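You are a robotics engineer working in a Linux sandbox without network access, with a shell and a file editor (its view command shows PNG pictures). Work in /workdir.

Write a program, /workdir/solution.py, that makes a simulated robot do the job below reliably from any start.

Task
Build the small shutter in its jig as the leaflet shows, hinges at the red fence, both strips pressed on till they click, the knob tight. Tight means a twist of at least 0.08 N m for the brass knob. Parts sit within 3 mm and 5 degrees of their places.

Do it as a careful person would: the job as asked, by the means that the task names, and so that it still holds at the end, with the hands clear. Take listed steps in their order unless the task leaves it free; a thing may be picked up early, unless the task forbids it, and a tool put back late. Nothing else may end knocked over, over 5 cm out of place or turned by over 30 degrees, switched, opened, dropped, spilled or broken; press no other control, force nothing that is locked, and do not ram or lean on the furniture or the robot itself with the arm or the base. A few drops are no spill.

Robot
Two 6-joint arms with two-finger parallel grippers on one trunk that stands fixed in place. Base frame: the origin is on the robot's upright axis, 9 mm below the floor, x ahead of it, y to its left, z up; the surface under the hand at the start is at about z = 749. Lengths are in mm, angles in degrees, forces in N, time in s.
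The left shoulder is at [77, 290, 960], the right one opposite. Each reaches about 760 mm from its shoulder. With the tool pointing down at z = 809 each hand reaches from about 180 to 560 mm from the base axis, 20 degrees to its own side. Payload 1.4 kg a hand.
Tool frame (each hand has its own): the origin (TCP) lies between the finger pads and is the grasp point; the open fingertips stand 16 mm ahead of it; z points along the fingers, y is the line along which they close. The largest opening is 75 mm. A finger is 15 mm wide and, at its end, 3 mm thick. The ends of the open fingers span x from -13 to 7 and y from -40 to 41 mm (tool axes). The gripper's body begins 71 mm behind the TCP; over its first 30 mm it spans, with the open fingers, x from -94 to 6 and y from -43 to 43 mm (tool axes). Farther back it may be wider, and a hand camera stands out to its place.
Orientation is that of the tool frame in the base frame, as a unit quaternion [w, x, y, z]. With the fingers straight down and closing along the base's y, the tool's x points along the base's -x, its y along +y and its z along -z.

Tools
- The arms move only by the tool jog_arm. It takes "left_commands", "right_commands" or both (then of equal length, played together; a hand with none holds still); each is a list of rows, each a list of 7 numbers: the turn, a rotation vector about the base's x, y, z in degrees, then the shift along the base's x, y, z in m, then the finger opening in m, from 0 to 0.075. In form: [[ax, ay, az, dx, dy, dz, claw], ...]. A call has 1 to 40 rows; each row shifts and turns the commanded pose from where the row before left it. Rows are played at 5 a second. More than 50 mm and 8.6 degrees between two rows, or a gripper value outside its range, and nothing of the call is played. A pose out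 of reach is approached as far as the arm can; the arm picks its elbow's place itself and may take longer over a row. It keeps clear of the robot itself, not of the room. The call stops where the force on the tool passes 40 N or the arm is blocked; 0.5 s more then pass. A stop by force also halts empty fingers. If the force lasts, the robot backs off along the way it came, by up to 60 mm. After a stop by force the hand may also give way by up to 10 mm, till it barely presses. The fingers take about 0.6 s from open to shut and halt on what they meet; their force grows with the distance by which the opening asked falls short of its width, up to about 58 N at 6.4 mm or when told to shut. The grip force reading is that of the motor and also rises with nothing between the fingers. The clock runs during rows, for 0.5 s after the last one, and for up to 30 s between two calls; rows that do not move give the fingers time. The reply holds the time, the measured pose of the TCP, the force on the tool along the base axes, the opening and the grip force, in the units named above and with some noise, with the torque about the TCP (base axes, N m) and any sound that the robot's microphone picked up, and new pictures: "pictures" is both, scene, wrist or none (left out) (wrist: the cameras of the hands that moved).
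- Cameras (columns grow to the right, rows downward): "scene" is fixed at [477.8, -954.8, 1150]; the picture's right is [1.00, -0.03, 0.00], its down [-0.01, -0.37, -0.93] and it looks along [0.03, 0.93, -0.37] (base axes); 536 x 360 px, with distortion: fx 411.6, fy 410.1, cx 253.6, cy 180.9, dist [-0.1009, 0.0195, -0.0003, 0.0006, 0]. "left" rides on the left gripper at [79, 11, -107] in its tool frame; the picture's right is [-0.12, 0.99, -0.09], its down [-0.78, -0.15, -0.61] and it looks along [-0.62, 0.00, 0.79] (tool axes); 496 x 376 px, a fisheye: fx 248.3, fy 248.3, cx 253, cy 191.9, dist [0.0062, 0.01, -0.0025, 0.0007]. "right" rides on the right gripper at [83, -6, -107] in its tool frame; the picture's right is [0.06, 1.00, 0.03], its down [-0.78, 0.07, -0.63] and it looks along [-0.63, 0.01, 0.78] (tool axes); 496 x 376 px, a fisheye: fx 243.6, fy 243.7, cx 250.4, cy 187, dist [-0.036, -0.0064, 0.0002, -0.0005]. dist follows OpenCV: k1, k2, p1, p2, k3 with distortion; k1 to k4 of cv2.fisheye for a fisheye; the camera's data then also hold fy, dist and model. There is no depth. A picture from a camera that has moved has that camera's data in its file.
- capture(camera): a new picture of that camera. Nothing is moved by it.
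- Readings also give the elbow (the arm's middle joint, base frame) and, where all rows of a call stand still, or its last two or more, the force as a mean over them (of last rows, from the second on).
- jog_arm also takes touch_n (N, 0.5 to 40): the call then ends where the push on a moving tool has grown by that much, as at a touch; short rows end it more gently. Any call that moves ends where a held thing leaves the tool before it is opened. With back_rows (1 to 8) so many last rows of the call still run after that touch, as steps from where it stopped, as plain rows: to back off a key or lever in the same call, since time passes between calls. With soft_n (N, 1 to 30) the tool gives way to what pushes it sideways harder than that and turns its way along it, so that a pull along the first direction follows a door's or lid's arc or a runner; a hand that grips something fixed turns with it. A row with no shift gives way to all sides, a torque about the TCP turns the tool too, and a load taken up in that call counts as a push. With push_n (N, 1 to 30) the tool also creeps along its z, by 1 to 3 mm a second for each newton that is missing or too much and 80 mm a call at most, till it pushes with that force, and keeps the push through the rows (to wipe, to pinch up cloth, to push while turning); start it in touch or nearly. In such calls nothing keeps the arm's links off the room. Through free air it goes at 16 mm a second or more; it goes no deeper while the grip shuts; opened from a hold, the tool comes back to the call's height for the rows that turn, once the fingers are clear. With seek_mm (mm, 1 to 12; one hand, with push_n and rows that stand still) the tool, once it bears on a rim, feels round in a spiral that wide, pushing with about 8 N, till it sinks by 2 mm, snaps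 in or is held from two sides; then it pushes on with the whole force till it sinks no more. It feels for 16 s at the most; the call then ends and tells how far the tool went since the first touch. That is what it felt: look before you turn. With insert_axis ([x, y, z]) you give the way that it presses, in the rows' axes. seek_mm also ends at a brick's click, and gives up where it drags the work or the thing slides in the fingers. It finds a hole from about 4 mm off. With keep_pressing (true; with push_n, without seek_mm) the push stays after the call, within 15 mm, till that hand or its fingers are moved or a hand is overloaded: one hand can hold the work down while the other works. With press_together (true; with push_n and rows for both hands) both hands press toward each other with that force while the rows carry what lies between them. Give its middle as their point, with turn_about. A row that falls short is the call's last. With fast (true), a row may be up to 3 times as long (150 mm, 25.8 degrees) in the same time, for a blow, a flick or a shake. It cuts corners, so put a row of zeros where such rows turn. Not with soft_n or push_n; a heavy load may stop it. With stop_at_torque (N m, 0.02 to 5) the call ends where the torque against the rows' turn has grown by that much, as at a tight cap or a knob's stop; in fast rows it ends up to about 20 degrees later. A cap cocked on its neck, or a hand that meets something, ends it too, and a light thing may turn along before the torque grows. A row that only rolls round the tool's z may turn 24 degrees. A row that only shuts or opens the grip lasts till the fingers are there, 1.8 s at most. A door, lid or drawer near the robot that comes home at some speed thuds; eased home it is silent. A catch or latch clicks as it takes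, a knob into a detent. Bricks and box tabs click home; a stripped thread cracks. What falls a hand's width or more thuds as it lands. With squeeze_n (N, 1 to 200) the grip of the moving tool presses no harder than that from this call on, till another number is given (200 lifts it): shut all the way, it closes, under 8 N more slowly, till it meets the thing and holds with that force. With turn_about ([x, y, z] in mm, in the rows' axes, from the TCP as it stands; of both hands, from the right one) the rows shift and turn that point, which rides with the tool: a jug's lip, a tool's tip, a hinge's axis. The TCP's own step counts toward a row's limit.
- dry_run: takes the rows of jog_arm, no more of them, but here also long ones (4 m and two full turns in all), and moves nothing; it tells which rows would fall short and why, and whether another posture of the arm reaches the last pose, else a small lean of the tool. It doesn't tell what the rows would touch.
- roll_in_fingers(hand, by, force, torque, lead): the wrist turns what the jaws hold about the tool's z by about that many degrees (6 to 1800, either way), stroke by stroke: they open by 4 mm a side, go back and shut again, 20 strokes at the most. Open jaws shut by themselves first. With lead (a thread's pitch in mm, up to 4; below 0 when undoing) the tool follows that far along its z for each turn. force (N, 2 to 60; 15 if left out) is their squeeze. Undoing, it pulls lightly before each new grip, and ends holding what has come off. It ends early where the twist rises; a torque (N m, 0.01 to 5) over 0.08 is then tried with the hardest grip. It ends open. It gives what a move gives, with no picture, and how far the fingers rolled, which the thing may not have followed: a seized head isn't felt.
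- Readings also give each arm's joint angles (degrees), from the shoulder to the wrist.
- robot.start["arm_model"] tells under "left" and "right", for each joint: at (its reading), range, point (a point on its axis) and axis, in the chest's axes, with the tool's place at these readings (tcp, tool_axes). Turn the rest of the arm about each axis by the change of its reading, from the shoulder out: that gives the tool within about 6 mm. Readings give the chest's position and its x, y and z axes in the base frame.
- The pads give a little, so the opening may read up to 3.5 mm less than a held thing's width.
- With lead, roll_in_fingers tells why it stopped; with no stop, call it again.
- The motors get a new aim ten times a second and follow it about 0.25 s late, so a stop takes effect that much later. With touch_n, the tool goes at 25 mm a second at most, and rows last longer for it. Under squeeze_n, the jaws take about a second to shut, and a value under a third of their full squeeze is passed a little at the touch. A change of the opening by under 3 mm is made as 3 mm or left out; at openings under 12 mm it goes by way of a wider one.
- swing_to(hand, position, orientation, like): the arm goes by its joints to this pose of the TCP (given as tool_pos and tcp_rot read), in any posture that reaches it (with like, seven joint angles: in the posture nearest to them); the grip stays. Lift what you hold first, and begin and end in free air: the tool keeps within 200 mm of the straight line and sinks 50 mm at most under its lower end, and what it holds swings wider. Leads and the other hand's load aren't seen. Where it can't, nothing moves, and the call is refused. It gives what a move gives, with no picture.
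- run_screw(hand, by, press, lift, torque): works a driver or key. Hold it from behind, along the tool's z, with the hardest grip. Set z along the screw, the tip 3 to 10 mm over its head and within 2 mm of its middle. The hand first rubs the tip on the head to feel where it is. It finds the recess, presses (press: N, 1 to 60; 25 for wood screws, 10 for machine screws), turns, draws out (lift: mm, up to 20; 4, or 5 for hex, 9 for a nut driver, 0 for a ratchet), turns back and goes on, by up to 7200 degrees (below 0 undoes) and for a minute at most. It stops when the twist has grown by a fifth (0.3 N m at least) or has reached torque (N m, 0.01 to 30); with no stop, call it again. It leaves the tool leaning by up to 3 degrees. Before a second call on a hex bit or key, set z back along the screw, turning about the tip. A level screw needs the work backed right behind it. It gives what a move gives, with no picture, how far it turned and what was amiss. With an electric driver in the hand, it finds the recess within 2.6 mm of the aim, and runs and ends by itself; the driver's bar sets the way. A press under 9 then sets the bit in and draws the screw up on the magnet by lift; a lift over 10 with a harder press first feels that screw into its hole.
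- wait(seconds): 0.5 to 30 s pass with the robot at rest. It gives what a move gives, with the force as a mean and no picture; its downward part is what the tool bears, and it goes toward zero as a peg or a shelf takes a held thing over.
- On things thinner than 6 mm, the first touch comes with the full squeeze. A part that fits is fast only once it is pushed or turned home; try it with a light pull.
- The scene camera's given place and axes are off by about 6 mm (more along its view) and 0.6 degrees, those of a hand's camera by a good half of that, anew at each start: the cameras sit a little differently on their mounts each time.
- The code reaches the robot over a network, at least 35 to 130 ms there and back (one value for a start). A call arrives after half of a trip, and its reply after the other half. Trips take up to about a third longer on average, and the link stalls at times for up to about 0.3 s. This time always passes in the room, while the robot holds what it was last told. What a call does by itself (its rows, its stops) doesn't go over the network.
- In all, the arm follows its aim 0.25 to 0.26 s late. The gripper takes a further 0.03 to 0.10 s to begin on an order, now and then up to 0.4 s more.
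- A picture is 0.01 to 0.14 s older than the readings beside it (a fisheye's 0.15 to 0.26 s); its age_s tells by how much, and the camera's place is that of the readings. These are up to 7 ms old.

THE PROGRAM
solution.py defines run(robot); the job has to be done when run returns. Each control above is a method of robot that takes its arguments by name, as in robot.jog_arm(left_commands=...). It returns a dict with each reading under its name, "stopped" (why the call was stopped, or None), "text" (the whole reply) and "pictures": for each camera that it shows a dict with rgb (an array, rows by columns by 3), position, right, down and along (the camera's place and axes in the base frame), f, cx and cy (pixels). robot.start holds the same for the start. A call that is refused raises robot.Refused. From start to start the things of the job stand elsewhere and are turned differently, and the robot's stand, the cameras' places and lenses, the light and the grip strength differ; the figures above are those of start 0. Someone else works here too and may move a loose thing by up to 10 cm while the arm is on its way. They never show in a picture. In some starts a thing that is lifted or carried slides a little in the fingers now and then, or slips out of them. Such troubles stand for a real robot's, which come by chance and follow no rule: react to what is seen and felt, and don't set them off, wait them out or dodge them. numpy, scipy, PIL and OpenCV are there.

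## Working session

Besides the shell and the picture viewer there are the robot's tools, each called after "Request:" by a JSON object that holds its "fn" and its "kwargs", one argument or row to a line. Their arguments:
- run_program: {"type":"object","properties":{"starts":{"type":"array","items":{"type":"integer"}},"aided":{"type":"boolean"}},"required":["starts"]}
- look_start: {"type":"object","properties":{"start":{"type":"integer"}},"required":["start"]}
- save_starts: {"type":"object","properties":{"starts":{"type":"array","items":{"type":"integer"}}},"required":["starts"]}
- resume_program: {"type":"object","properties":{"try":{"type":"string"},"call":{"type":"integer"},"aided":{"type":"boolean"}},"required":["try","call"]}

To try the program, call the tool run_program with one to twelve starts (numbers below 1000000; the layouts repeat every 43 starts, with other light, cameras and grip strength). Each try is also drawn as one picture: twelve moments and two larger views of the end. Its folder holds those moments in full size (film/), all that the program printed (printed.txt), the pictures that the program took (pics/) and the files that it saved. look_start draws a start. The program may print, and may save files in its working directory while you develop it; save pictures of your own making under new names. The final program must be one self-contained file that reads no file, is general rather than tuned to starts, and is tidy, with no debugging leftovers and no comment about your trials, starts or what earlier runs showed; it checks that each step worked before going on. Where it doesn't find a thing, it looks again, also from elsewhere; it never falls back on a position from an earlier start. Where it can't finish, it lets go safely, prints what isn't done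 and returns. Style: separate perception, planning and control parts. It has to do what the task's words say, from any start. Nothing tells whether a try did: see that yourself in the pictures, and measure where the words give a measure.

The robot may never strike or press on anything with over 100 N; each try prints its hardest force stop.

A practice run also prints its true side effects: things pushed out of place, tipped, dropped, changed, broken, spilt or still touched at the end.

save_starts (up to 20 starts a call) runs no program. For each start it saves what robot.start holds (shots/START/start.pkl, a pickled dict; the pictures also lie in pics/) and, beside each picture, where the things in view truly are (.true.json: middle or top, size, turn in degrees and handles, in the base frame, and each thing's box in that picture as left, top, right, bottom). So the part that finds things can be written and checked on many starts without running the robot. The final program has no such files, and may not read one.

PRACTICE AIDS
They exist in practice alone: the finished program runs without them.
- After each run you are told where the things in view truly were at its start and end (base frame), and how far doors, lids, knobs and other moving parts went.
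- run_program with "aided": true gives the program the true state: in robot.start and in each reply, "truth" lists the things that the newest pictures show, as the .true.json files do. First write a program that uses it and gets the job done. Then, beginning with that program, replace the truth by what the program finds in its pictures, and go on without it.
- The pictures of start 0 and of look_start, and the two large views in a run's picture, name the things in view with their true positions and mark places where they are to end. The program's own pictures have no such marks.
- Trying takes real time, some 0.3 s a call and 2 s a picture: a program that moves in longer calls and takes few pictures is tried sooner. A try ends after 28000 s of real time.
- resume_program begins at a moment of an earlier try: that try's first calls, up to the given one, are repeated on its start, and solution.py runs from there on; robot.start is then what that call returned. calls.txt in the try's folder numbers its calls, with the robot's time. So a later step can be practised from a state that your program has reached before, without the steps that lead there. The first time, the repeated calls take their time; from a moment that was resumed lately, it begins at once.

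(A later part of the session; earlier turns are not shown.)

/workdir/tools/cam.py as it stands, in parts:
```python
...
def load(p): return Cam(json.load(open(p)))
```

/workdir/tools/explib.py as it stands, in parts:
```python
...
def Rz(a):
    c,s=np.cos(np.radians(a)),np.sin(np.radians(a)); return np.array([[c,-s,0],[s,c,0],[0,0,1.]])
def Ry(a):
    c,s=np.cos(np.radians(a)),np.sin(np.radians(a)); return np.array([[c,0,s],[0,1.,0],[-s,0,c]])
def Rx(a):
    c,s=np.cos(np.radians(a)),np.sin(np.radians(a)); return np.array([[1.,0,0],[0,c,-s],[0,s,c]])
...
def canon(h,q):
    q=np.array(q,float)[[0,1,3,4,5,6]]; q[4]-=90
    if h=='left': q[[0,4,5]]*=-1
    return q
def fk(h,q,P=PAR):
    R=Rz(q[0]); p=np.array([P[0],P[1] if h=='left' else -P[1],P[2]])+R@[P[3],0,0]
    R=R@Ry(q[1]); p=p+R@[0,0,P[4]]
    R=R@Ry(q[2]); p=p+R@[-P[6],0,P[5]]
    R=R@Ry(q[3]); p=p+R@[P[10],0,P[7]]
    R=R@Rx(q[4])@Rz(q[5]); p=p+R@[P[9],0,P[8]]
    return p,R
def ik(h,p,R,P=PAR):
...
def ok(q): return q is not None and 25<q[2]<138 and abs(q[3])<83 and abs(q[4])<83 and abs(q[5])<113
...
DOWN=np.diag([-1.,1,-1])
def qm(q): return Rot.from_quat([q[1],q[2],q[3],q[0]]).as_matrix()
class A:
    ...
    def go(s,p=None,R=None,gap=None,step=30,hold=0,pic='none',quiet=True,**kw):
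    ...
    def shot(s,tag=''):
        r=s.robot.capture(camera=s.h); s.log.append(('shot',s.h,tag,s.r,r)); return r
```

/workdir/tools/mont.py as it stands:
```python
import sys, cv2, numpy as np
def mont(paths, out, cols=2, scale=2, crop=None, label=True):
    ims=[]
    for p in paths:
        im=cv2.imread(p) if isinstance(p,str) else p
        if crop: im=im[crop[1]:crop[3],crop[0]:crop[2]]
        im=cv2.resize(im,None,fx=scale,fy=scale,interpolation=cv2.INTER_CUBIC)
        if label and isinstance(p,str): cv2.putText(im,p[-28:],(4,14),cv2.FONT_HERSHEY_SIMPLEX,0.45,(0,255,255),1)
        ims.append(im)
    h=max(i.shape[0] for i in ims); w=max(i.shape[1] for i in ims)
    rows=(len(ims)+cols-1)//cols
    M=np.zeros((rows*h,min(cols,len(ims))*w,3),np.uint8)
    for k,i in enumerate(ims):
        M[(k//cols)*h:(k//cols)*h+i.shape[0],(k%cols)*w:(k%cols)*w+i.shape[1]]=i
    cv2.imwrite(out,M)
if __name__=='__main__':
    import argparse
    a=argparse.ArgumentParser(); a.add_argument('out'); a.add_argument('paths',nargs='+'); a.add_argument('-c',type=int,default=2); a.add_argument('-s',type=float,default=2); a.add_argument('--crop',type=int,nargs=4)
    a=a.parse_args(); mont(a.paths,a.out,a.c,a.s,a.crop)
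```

View /workdir/view/a.png

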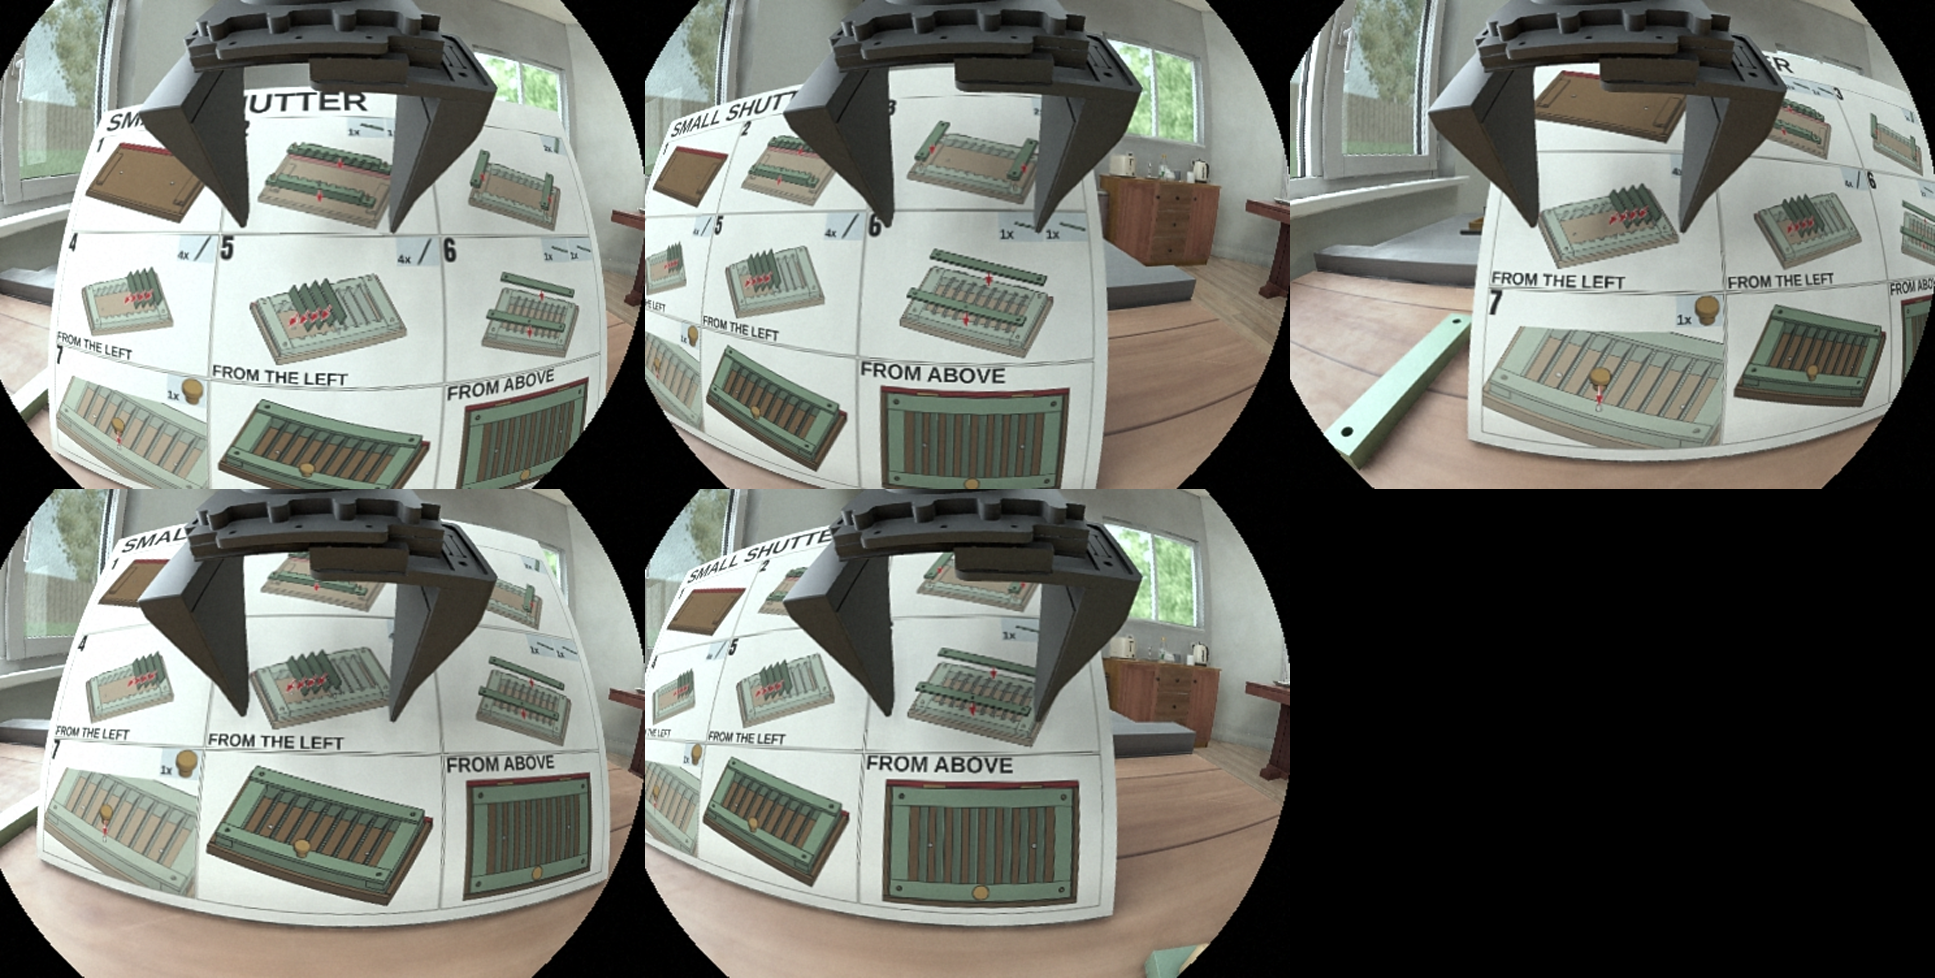

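```bash
cd /workdir && python3 - <<'EOF'
import sys,glob,pickle; sys.path.insert(0,'/workdir/tools')
from mont import *
log=pickle.load(open('/workdir/runs/005_start7/log.pkl','rb'))
for e in log:
    if e[0]=='go' and abs(e[4]['time_s']-68.6)<0.1: print(e[4]['text'][-420:], e[4].keys())
S=[(e[2],e[4]['pictures'][e[1]]['rgb'][::-1,::-1,::-1]) for e in log if e[0]=='shot']
I=[i[60:,30:-30] for t,i in S if t!='leaf']
mont([I[k] for k in (0,2,8,11,13,14,18,19,20)],'/workdir/view/a.png',3,1.5)
EOF
```

```text
_gripper_force: 0.1
right_joint angles: [32.5, 60.6, 0.0, 50.7, 68.1, 89.6, 32.3]
right_elbow: [271.0, -165.1, 1089.1]
right hand out of reach, approached as far as the arm can: row 1 (row 1: the arm would meet the other arm; short by 23.0 mm and 0.0 degrees)
right joints allow a turn about the tool's z of: [80.0, 0.0]
chest position: [-0.1, -0.1, 959.9]
chest axes: [[1.0, 0.0, 0.0], [0.0, 1.0, 0.0], [0.0, 0.0, 1.0]] dict_keys(['stopped', 'text', 'time_s', 'left_tool_pos', 'left_tcp_rot', 'left_contact_force', 'left_wrist_torque', 'left_finger_gap', 'left_gripper_force', 'left_joint angles', 'left_elbow', 'right_tool_pos', 'right_tcp_rot', 'right_contact_force', 'right_wrist_torque', 'right_finger_gap', 'right_gripper_force', 'right_joint angles', 'right_elbow', 'right hand out of reach, approached as far as the arm can', "right joints allow a turn about the tool's z of", 'chest position', 'chest axes', 'truth', 'pictures'])
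```

View /workdir/view/a.png

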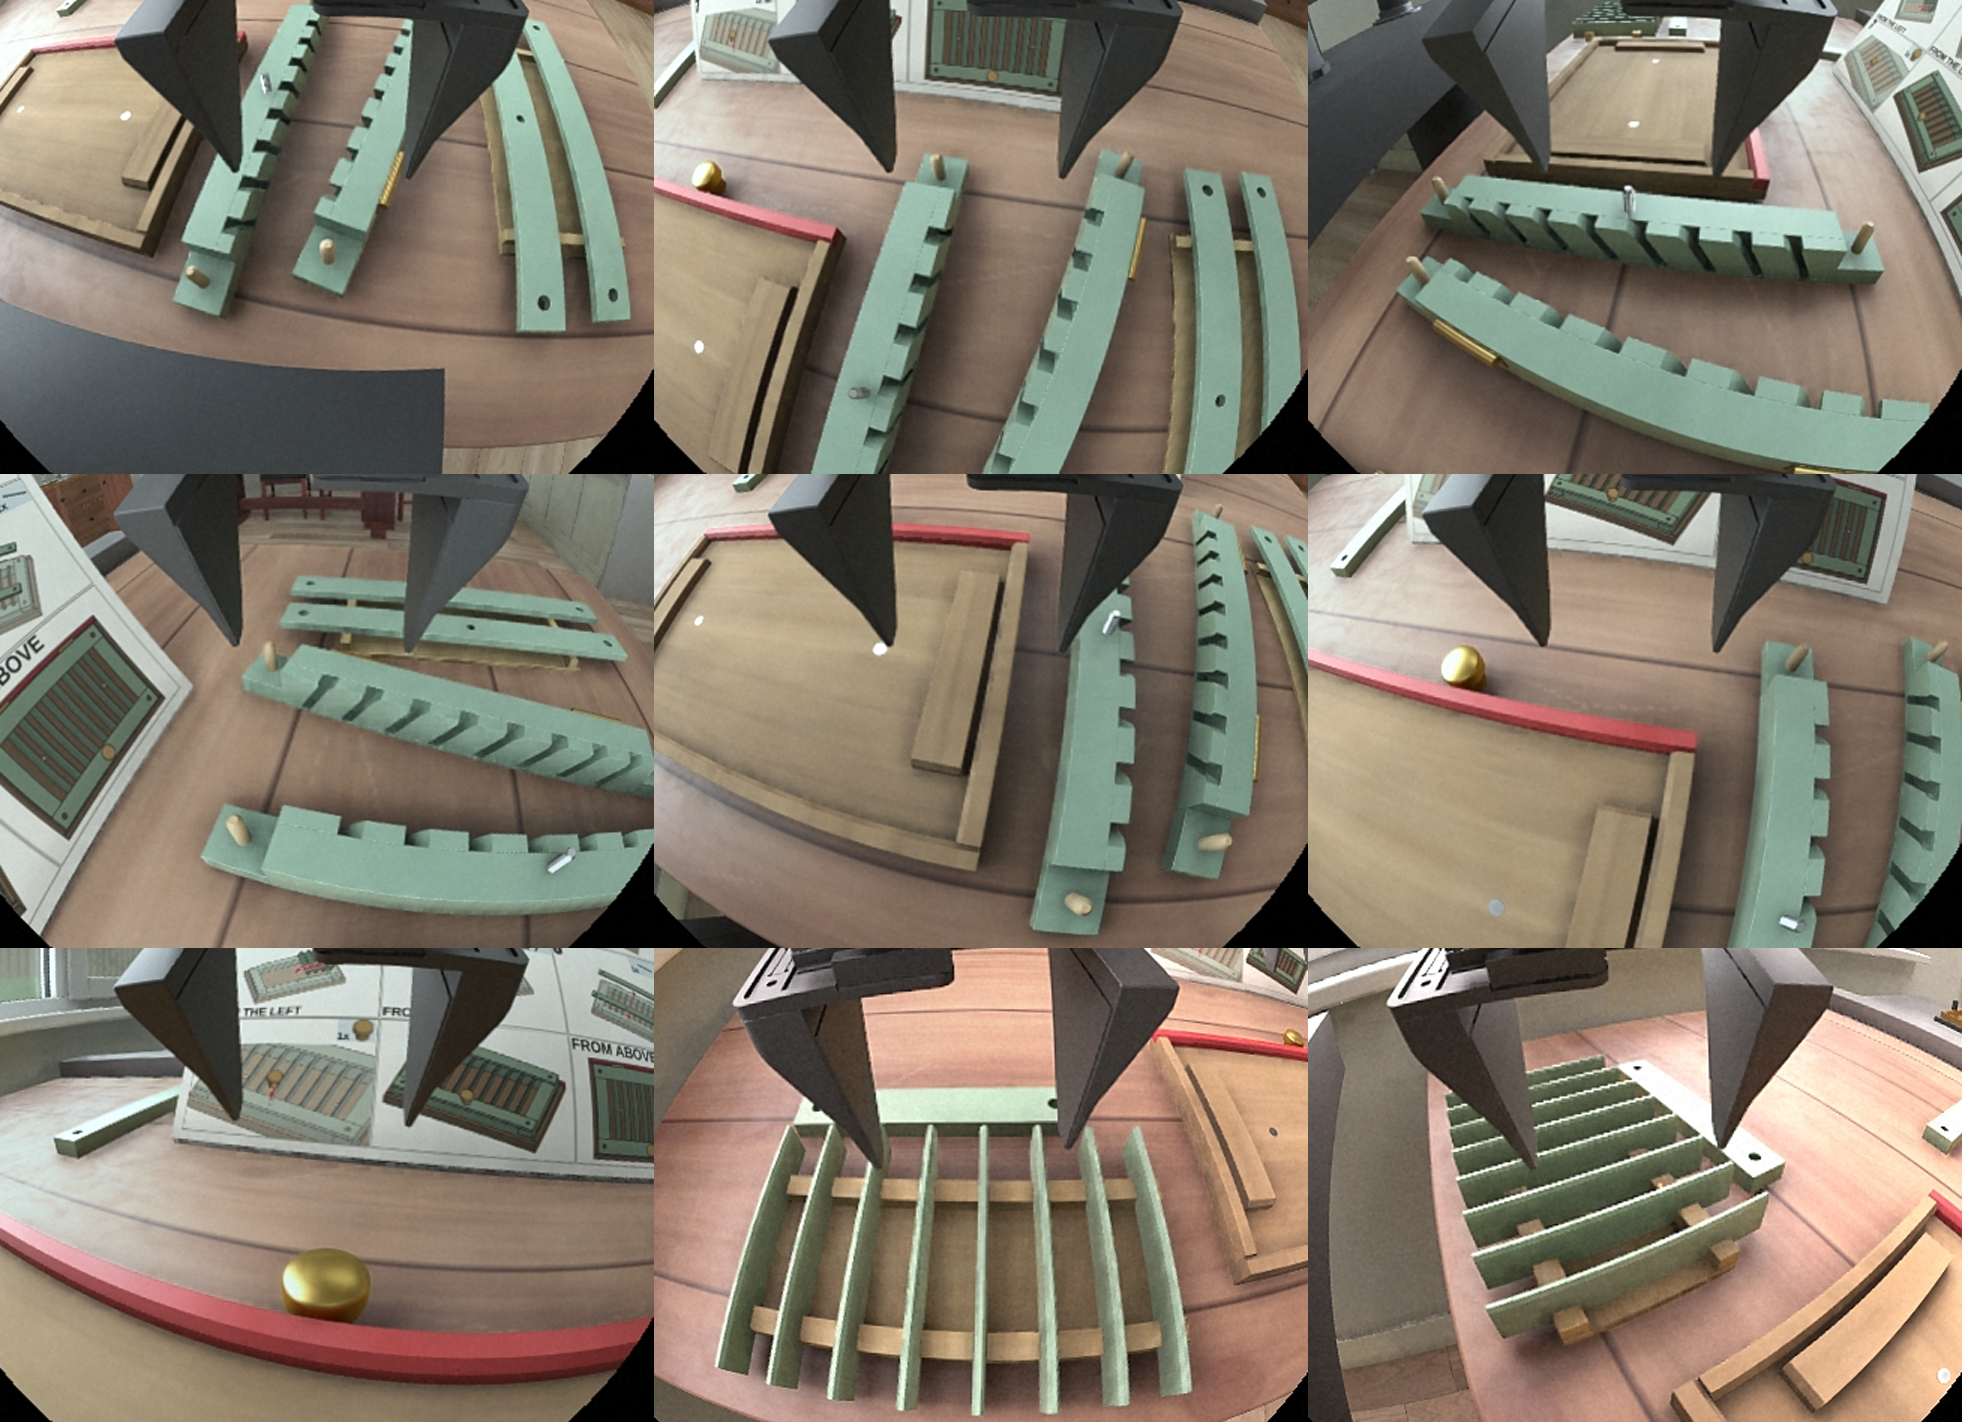

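```bash
cd /workdir && cp tools/explib.py solution.py; cat >> solution.py <<'EOF'
import time
def run(robot):
    log=[]; rng=np.random.default_rng(0)
    L=A(robot,'left',log); R=A(robot,'right',log)
    L.go([250,480,950],Rz(30)@DOWN)
    t=time.time()
    def views(a,targets):
        for c in targets:
            while True:
                Rt=Rz(rng.uniform(-100,100))@Ry(rng.uniform(-25,25))@Rx(rng.uniform(-25,25))@DOWN
                d=Rt@np.array([-0.35,0,0.94]); cam=np.array(c)-d*rng.uniform(210,330)
                p=cam-Rt@[82,0,-108]; q=ik(a.h,p,Rt)
                if ok(q) and p[2]>835 and p[0]>240 and cam[0]>230 and p[0]<480: break
            a.go(p,Rt,hold=2); a.shot('v')
    views(R,[(360,-160,750)]*8+[(350,-400,760)]*8+[(330,-560,755)]*3)
    print('views',time.time()-t); t=time.time()
    R.go([400,-150,850],DOWN,hold=2)
    log.append(('mark','stairs'))
    q=ik('right',R.cp,R.cR)
    for d in [1]*10+[0]*3+[-1]*16+[0]*3+[1]*10:
        q=q+d*0.2*np.array([1,1,-1,1,1,1]); R.go(*fk('right',q))
    log.append(('mark','rand'))
    for k in range(30):
        q2=q+rng.uniform(-1,1,6)*2.5; R.go(*fk('right',q2),step=(30,5)[k%2])
        if k%3==0: R.go()
    print('moves',time.time()-t); t=time.time()
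    R.go([250,-480,950],Rz(-30)@DOWN)
    views(L,[(360,-100,750)]*6+[(330,210,760)]*7)
    pickle.dump(log,open('log.pkl','wb'))
EOF
```

```text
(no output)
```

Request:
{"fn": "run_program", "kwargs": {
  "starts": [7,50,93],
  "aided": true
}}

```text
start 7: the program ran to its end; ended at 207 s after 149 calls; force stops 0; side effects: none; picture: runs/006_start7/film.png
truly, at the start (base frame, mm): hinged stile middle [356.0, -453.0, 757.0], turned 159.0 degrees; studded stile middle [344.0, -352.0, 762.0], turned 170.0 degrees; cross rail middle [423.0, 218.0, 746.0], turned -7.0 degrees; cross rail middle [686.0, 22.0, 746.0], turned 80.0 degrees; louver slat middle [327.0, 319.0, 759.0], turned -98.0 degrees; louver slat middle [323.0, 289.0, 759.0], turned -98.0 degrees; louver slat middle [319.0, 259.0, 759.0], turned -98.0 degrees; louver slat middle [314.0, 229.0, 759.0], turned -98.0 degrees; louver slat middle [310.0, 199.0, 759.0], turned -98.0 degrees; louver slat middle [306.0, 169.0, 759.0], turned -98.0 degrees; louver slat middle [302.0, 138.0, 759.0], turned -98.0 degrees; louver slat middle [297.0, 108.0, 759.0], turned -98.0 degrees; two-hole strip middle [331.0, -604.0, 755.0], turned -7.0 degrees; three-hole strip middle [333.0, -547.0, 755.0], turned 172.0 degrees; brass knob middle [474.0, -174.0, 752.0], turned -60.0 degrees; slat rack middle [312.0, 214.0, 747.0], turned -98.0 degrees
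truly, at the end (base frame, mm): hinged stile middle [356.0, -453.0, 757.0], turned 159.0 degrees; studded stile middle [344.0, -352.0, 762.0], turned 170.0 degrees; cross rail middle [423.0, 218.0, 746.0], turned -7.0 degrees; cross rail middle [686.0, 22.0, 746.0], turned 80.0 degrees; louver slat middle [327.0, 319.0, 759.0], turned -98.0 degrees; louver slat middle [323.0, 289.0, 759.0], turned -98.0 degrees; louver slat middle [319.0, 259.0, 759.0], turned -98.0 degrees; louver slat middle [314.0, 229.0, 759.0], turned -98.0 degrees; louver slat middle [310.0, 199.0, 759.0], turned -98.0 degrees; louver slat middle [306.0, 169.0, 759.0], turned -98.0 degrees; louver slat middle [302.0, 138.0, 759.0], turned -98.0 degrees; louver slat middle [297.0, 108.0, 759.0], turned -98.0 degrees; two-hole strip middle [331.0, -604.0, 755.0], turned -7.0 degrees; three-hole strip middle [333.0, -547.0, 755.0], turned 172.0 degrees; brass knob middle [474.0, -174.0, 752.0], turned -60.0 degrees; slat rack middle [312.0, 214.0, 747.0], turned -98.0 degrees
views 45.27258086204529
moves 41.04815196990967

start 50: the program ran to its end; ended at 209 s after 149 calls; force stops 0; side effects: none; picture: runs/006_start50/film.png
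truly, at the start (base frame, mm): hinged stile middle [356.0, -453.0, 757.0], turned 159.0 degrees; studded stile middle [344.0, -352.0, 762.0], turned 170.0 degrees; cross rail middle [423.0, 218.0, 746.0], turned -7.0 degrees; cross rail middle [686.0, 22.0, 746.0], turned 80.0 degrees; louver slat middle [328.0, 319.0, 759.0], turned -98.0 degrees; louver slat middle [323.0, 289.0, 759.0], turned -98.0 degrees; louver slat middle [319.0, 259.0, 759.0], turned -98.0 degrees; louver slat middle [315.0, 229.0, 759.0], turned -98.0 degrees; louver slat middle [310.0, 199.0, 759.0], turned -98.0 degrees; louver slat middle [306.0, 168.0, 759.0], turned -98.0 degrees; louver slat middle [302.0, 138.0, 759.0], turned -98.0 degrees; louver slat middle [297.0, 108.0, 759.0], turned -98.0 degrees; two-hole strip middle [331.0, -604.0, 755.0], turned -7.0 degrees; three-hole strip middle [333.0, -548.0, 755.0], turned 172.0 degrees; brass knob middle [474.0, -174.0, 752.0], turned -60.0 degrees; slat rack middle [312.0, 214.0, 747.0], turned -98.0 degrees
truly, at the end (base frame, mm): hinged stile middle [356.0, -453.0, 757.0], turned 159.0 degrees; studded stile middle [344.0, -352.0, 762.0], turned 170.0 degrees; cross rail middle [423.0, 218.0, 746.0], turned -7.0 degrees; cross rail middle [686.0, 22.0, 746.0], turned 80.0 degrees; louver slat middle [328.0, 319.0, 759.0], turned -98.0 degrees; louver slat middle [323.0, 289.0, 759.0], turned -98.0 degrees; louver slat middle [319.0, 259.0, 759.0], turned -98.0 degrees; louver slat middle [315.0, 229.0, 759.0], turned -98.0 degrees; louver slat middle [310.0, 199.0, 759.0], turned -98.0 degrees; louver slat middle [306.0, 168.0, 759.0], turned -98.0 degrees; louver slat middle [302.0, 138.0, 759.0], turned -98.0 degrees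; louver slat middle [297.0, 108.0, 759.0], turned -98.0 degrees; two-hole strip middle [331.0, -604.0, 755.0], turned -7.0 degrees; three-hole strip middle [333.0, -548.0, 755.0], turned 172.0 degrees; brass knob middle [474.0, -174.0, 752.0], turned -60.0 degrees; slat rack middle [312.0, 214.0, 747.0], turned -98.0 degrees
views 46.41288733482361
moves 43.12347340583801

start 93: the program ran to its end; ended at 204 s after 149 calls; force stops 0; side effects: none; picture: runs/006_start93/film.png
truly, at the start (base frame, mm): hinged stile middle [356.0, -453.0, 757.0], turned 159.0 degrees; studded stile middle [344.0, -352.0, 762.0], turned 170.0 degrees; cross rail middle [423.0, 218.0, 746.0], turned -7.0 degrees; cross rail middle [686.0, 22.0, 746.0], turned 80.0 degrees; louver slat middle [328.0, 319.0, 759.0], turned -98.0 degrees; louver slat middle [323.0, 289.0, 759.0], turned -98.0 degrees; louver slat middle [319.0, 259.0, 759.0], turned -98.0 degrees; louver slat middle [315.0, 229.0, 759.0], turned -98.0 degrees; louver slat middle [310.0, 199.0, 759.0], turned -98.0 degrees; louver slat middle [306.0, 168.0, 759.0], turned -98.0 degrees; louver slat middle [302.0, 138.0, 759.0], turned -98.0 degrees; louver slat middle [297.0, 108.0, 759.0], turned -98.0 degrees; two-hole strip middle [331.0, -604.0, 755.0], turned -7.0 degrees; three-hole strip middle [333.0, -548.0, 755.0], turned 172.0 degrees; brass knob middle [474.0, -174.0, 752.0], turned -60.0 degrees; slat rack middle [312.0, 214.0, 747.0], turned -98.0 degrees
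truly, at the end (base frame, mm): hinged stile middle [356.0, -453.0, 757.0], turned 159.0 degrees; studded stile middle [344.0, -352.0, 762.0], turned 170.0 degrees; cross rail middle [423.0, 218.0, 746.0], turned -7.0 degrees; cross rail middle [686.0, 22.0, 746.0], turned 80.0 degrees; louver slat middle [328.0, 319.0, 759.0], turned -98.0 degrees; louver slat middle [323.0, 289.0, 759.0], turned -98.0 degrees; louver slat middle [319.0, 259.0, 759.0], turned -98.0 degrees; louver slat middle [315.0, 229.0, 759.0], turned -98.0 degrees; louver slat middle [310.0, 199.0, 759.0], turned -98.0 degrees; louver slat middle [306.0, 168.0, 759.0], turned -98.0 degrees; louver slat middle [302.0, 138.0, 759.0], turned -98.0 degrees; louver slat middle [297.0, 108.0, 759.0], turned -98.0 degrees; two-hole strip middle [331.0, -604.0, 755.0], turned -7.0 degrees; three-hole strip middle [333.0, -548.0, 755.0], turned 172.0 degrees; brass knob middle [474.0, -174.0, 752.0], turned -60.0 degrees; slat rack middle [312.0, 214.0, 747.0], turned -98.0 degrees
views 46.36869168281555
moves 41.797534227371216
```

```bash
cd /workdir && cat > tools/plot.py <<'EOF'
import numpy as np, cv2
COL=[(200,0,0),(0,0,220),(0,150,0),(0,150,200),(150,0,150),(150,150,0)]
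def plot(series,w=640,h=220,title='',line=True):
    im=np.full((h,w,3),255,np.uint8)
    series=[(np.arange(len(s)),np.array(s)) if not isinstance(s,tuple) else (np.array(s[0]),np.array(s[1])) for s in series]
    X=np.concatenate([s[0] for s in series]); Y=np.concatenate([s[1] for s in series])
    x0,x1,y0,y1=X.min(),X.max()+1e-9,Y.min(),Y.max()+1e-9
    f=lambda x,y:(int(45+(x-x0)/(x1-x0)*(w-55)),int(h-15-(y-y0)/(y1-y0)*(h-35)))
    for y in np.linspace(y0,y1,5): cv2.putText(im,'%.2f'%y,(0,f(0,y)[1]+3),0,0.38,(0,0,0)); cv2.line(im,f(x0,y),f(x1,y),(230,230,230))
    for x in np.linspace(x0,x1,5): cv2.putText(im,'%.1f'%x,(f(x,0)[0]-20,h-2),0,0.38,(0,0,0))
    if y0<0<y1: cv2.line(im,f(x0,0),f(x1,0),(120,120,120))
    for k,(x,y) in enumerate(series):
        P=[f(a,b) for a,b in zip(x,y)]
        if line: cv2.polylines(im,[np.array(P)],False,COL[k%6],1,cv2.LINE_AA)
        for p in P: cv2.circle(im,p,2,COL[k%6],-1)
    cv2.putText(im,title,(50,12),0,0.45,(0,0,0))
    return im
EOF
python3 - <<'EOF'
import sys,glob,pickle; sys.path.insert(0,'/workdir/tools')
from mont import *; from kin import *; from plot import *
T={}
for s in (7,50,93):
    log=pickle.load(open(f'/workdir/runs/006_start{s}/log.pkl','rb'))
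    i=[k for k,e in enumerate(log) if e[0]=='mark']
    G=[e for e in log[i[0]-1:i[1]+41] if e[0]=='go']
    qc=np.array([ik('right',e[2],e[3]) for e in G]); qm=np.array([canon('right',e[4]['right_joint angles']) for e in G])
    for j in range(6): T[j,s]=plot([np.clip(np.r_[0,np.diff(qc[:,j])],-.3,.3),qm[:,j]-qc[:,j]],title=f'{s} joint {j} blue step, red err')
mont([T[j,s] for j in range(6) for s in (7,50,93)],'/workdir/view/a.png',3,1)
EOF
```

```text
(no output)
```

View /workdir/view/a.png

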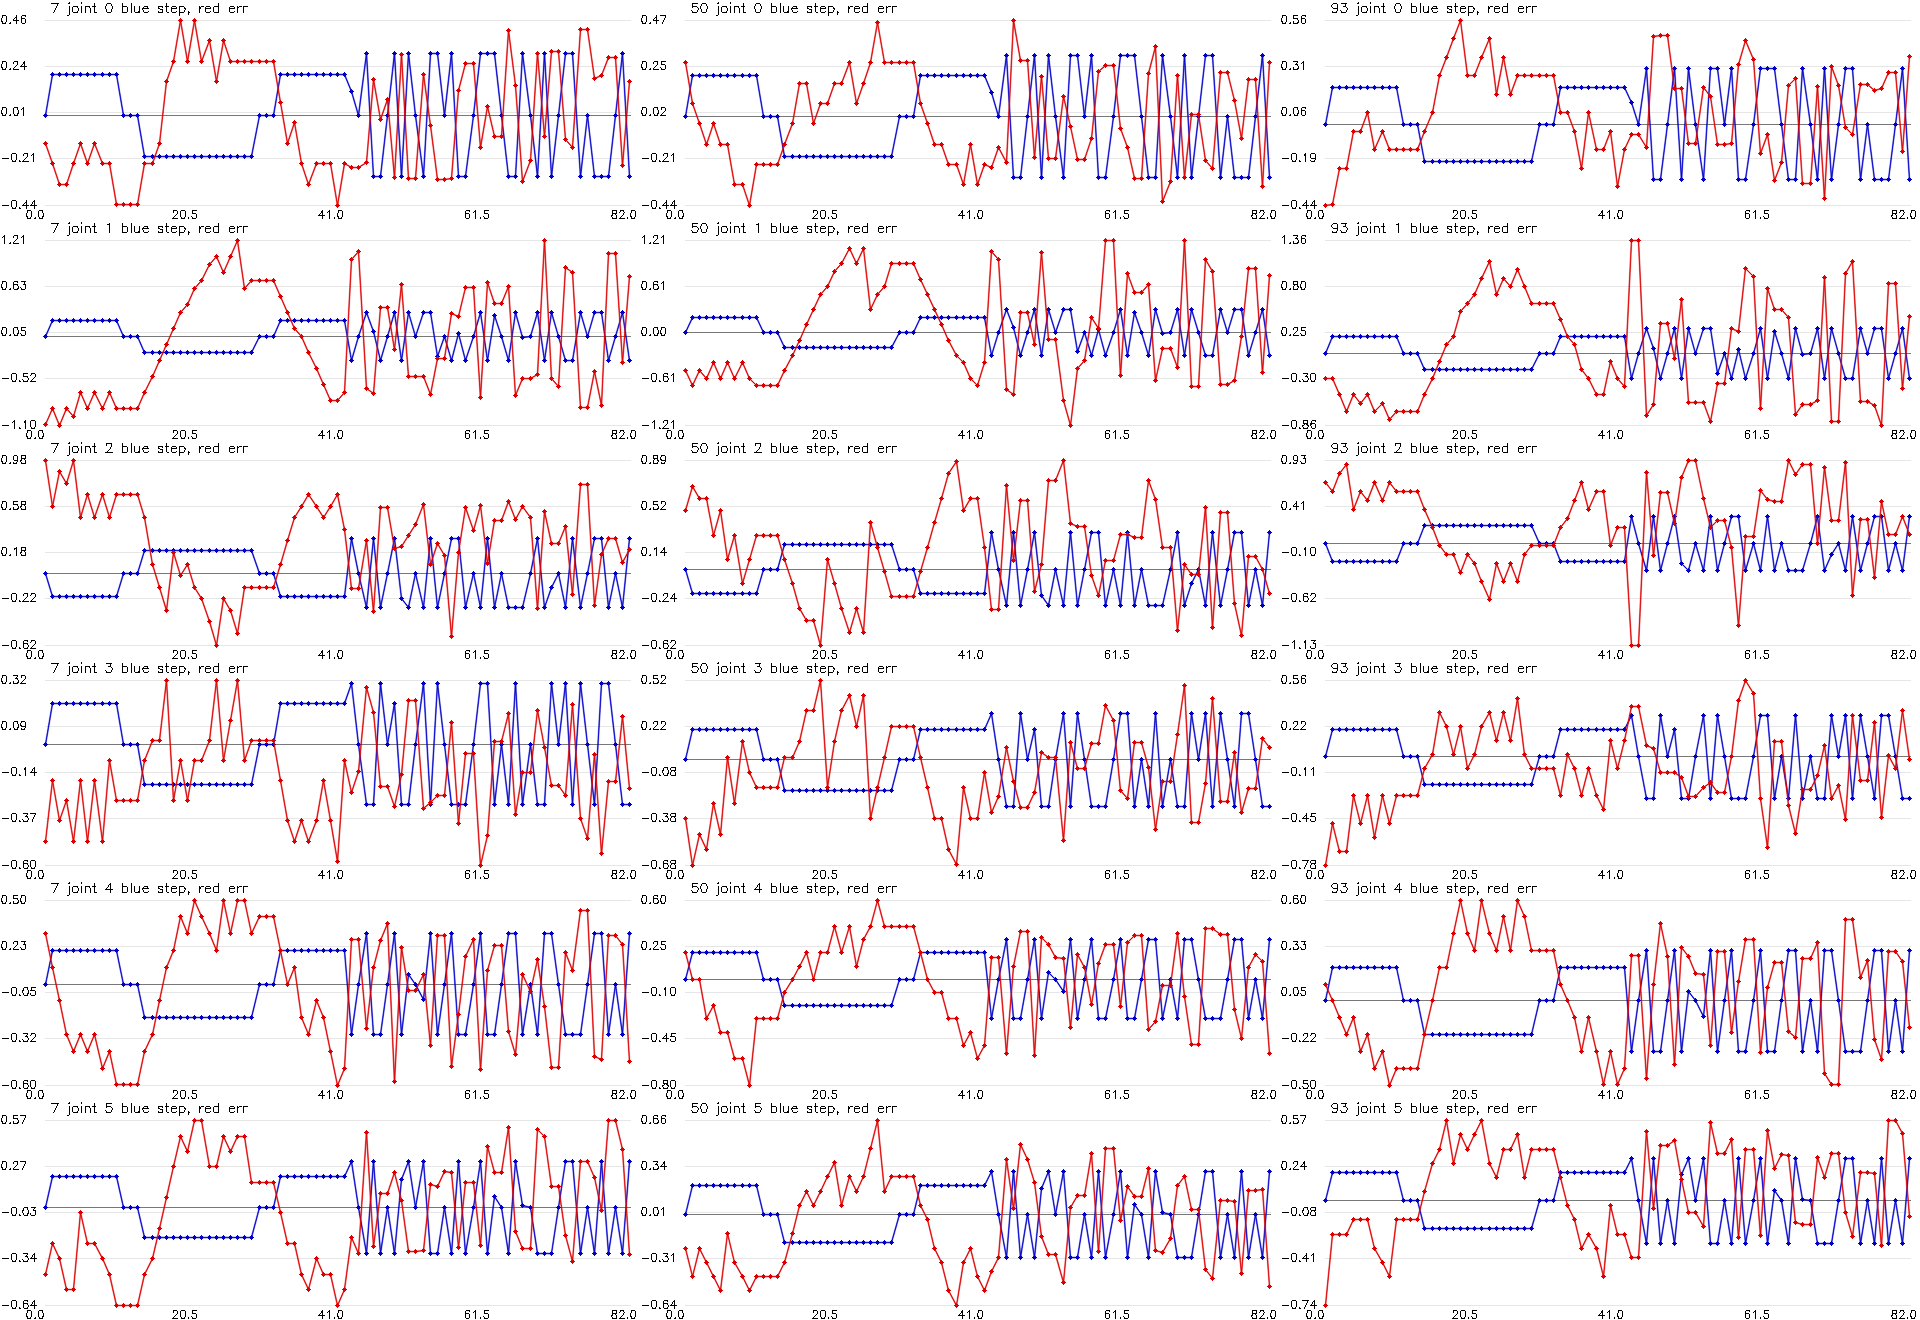

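```bash
cd /workdir && cat >> tools/kin.py <<'EOF'
def jac(h,q):
    p,R=fk(h,q); J=np.zeros((6,6))
    for j in range(6):
        a,B=fk(h,q+np.eye(6)[j]*1e-3); J[:,j]=np.r_[a-p,Rot.from_matrix(B@R.T).as_rotvec(degrees=True)]*1e3
    return J
def fine(h,r):
    q=canon(h,r[h+'_joint angles']); p,R=fk(h,q); J=jac(h,q); u=r[h+'_tcp_rot']
    e=np.r_[r[h+'_tool_pos']-p+[0,0,0.2],Rot.from_matrix(Rot.from_quat([*u[1:],u[0]]).as_matrix()@R.T).as_rotvec(degrees=True)]
    w=1/np.array([.1,.1,.1,.05,.05,.05])
    return q+np.linalg.lstsq(np.r_[J*w[:,None],np.eye(6)/.03],np.r_[e*w,np.zeros(6)],rcond=None)[0]
def tau(h,r):
    J=jac(h,canon(h,r[h+'_joint angles'])); return J[:3].T@r[h+'_contact_force']*57.3/1000+J[3:].T@r[h+'_wrist_torque']
EOF
python3 - <<'EOF'
import sys,glob,pickle; sys.path.insert(0,'/workdir/tools')
from mont import *; from kin import *; from plot import *
T={}
for s in (7,50):
    log=pickle.load(open(f'/workdir/runs/006_start{s}/log.pkl','rb'))
    i=[k for k,e in enumerate(log) if e[0]=='mark']
    G=[e for e in log[i[0]-1:i[1]+41] if e[0]=='go']
    qc=np.array([ik('right',e[2],e[3]) for e in G]); qm=np.array([fine('right',e[4]) for e in G]); t=np.array([tau('right',e[4]) for e in G])
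    for j in range(6): 
        e=qm[:,j]-qc[:,j]
        T[j,s]=plot([(e[:43],t[:43,j]),(e[43:],t[43:,j])],title=f'{s} joint {j} torque vs err',line=False,h=200)
        T[j,0]=plot([qc[:43,j],qm[:43,j]],title=f'{s} joint {j}',h=200)
mont([T[j,s] for j in range(6) for s in (7,50,0)],'/workdir/view/a.png',3,1)
EOF
```

```text
(no output)
```

View /workdir/view/a.png

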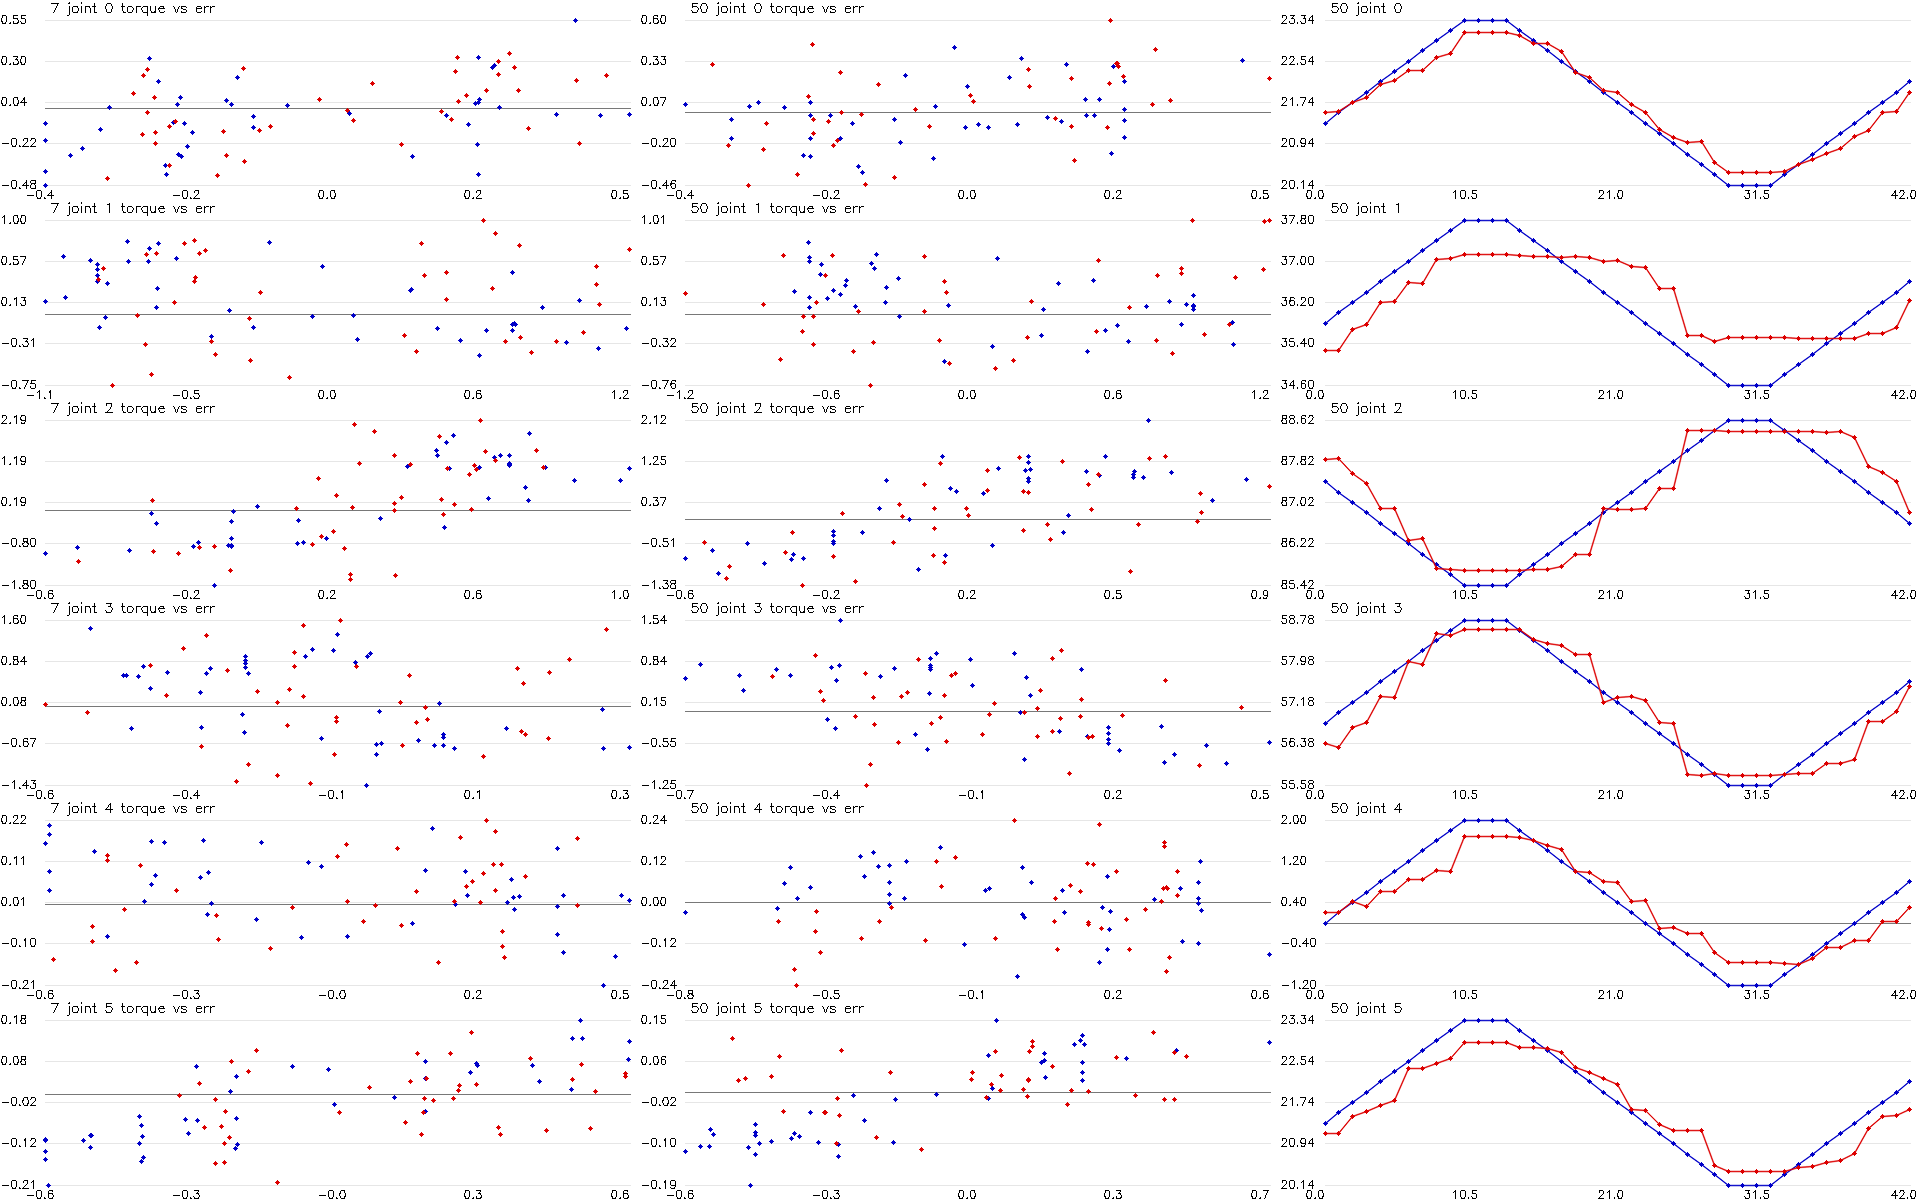

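```bash
cd /workdir && (cat tools/kin.py; sed -n '/^import pickle/,$p' tools/explib.py) > /tmp/e.py && cat >> /tmp/e.py <<'EOF'
    def path(s,qs,tag='',**kw):
        rows=[]; pp,RR=s.cp,s.cR
        for q in qs:
            a,B=fk(s.h,q); rows.append([*Rot.from_matrix(B@RR.T).as_rotvec(degrees=True),*((a-pp)/1000),s.gap/1000]); pp,RR=a,B
        s.r=s.robot.jog_arm(**{s.h+'_commands':[[float(x) for x in r] for r in rows]},**kw); s.cp,s.cR=pp,RR
        s.log.append(('path',tag,np.array(qs),s.r))
EOF
cp /tmp/e.py tools/explib.py; cp tools/explib.py solution.py; cat >> solution.py <<'EOF'
def run(robot):
    log=[]; rng=np.random.default_rng(0)
    L=A(robot,'left',log); R=A(robot,'right',log)
    L.go([250,480,950],Rz(30)@DOWN)
    R.go([400,-150,850],DOWN,hold=2)
    q=ik('right',R.cp,R.cR); f=np.array([0.3,0.85,0.5,0.25,0.38,0.36])
    alt=lambda a:[x*(-1)**k for k,x in enumerate(a)]+[0]
    pats={'a2_8':alt(np.linspace(2,.6,8)),'a3_16':alt(np.linspace(3,.4,16)),'c13':alt([1.3]*10),'c2':alt([2]*10),'a5':alt(np.linspace(5,1,12)),'p4':np.repeat(alt(np.linspace(2,.6,8)),2)}
    for name,p in pats.items():
        for k in range(14):
            q2=q+rng.uniform(-1,1,6)*1.0
            R.path([q2+a*f*[1,1,-1,1,1,1] for a in p],name)
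    for j in (0,2,3):
        for k in range(30):
            q2=q2+np.eye(6)[j]*0.06; R.path([q2],'st%d'%j)
    pickle.dump(log,open('log.pkl','wb'))
EOF
```

```text
(no output)
```

Request:
{"fn": "run_program", "kwargs": {
  "starts": [50],
  "aided": true
}}

```text
start 50: the program ran to its end; ended at 358 s after 176 calls; force stops 0; side effects: none; picture: runs/007_start50/film.png
truly, at the start (base frame, mm): hinged stile middle [356.0, -453.0, 757.0], turned 159.0 degrees; studded stile middle [344.0, -352.0, 762.0], turned 170.0 degrees; cross rail middle [423.0, 218.0, 746.0], turned -7.0 degrees; cross rail middle [686.0, 22.0, 746.0], turned 80.0 degrees; louver slat middle [328.0, 319.0, 759.0], turned -98.0 degrees; louver slat middle [323.0, 289.0, 759.0], turned -98.0 degrees; louver slat middle [319.0, 259.0, 759.0], turned -98.0 degrees; louver slat middle [315.0, 229.0, 759.0], turned -98.0 degrees; louver slat middle [310.0, 199.0, 759.0], turned -98.0 degrees; louver slat middle [306.0, 168.0, 759.0], turned -98.0 degrees; louver slat middle [302.0, 138.0, 759.0], turned -98.0 degrees; louver slat middle [297.0, 108.0, 759.0], turned -98.0 degrees; two-hole strip middle [331.0, -604.0, 755.0], turned -7.0 degrees; three-hole strip middle [333.0, -548.0, 755.0], turned 172.0 degrees; brass knob middle [474.0, -174.0, 752.0], turned -60.0 degrees; slat rack middle [312.0, 214.0, 747.0], turned -98.0 degrees
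truly, at the end (base frame, mm): hinged stile middle [356.0, -453.0, 757.0], turned 159.0 degrees; studded stile middle [344.0, -352.0, 762.0], turned 170.0 degrees; cross rail middle [423.0, 218.0, 746.0], turned -7.0 degrees; cross rail middle [686.0, 22.0, 746.0], turned 80.0 degrees; louver slat middle [328.0, 319.0, 759.0], turned -98.0 degrees; louver slat middle [323.0, 289.0, 759.0], turned -98.0 degrees; louver slat middle [319.0, 259.0, 759.0], turned -98.0 degrees; louver slat middle [315.0, 229.0, 759.0], turned -98.0 degrees; louver slat middle [310.0, 199.0, 759.0], turned -98.0 degrees; louver slat middle [306.0, 168.0, 759.0], turned -98.0 degrees; louver slat middle [302.0, 138.0, 759.0], turned -98.0 degrees; louver slat middle [297.0, 108.0, 759.0], turned -98.0 degrees; two-hole strip middle [331.0, -604.0, 755.0], turned -7.0 degrees; three-hole strip middle [333.0, -548.0, 755.0], turned 172.0 degrees; brass knob middle [474.0, -174.0, 752.0], turned -60.0 degrees; shutter leaflet middle [689.0, -284.0, 881.0], turned -100.0 degrees
```

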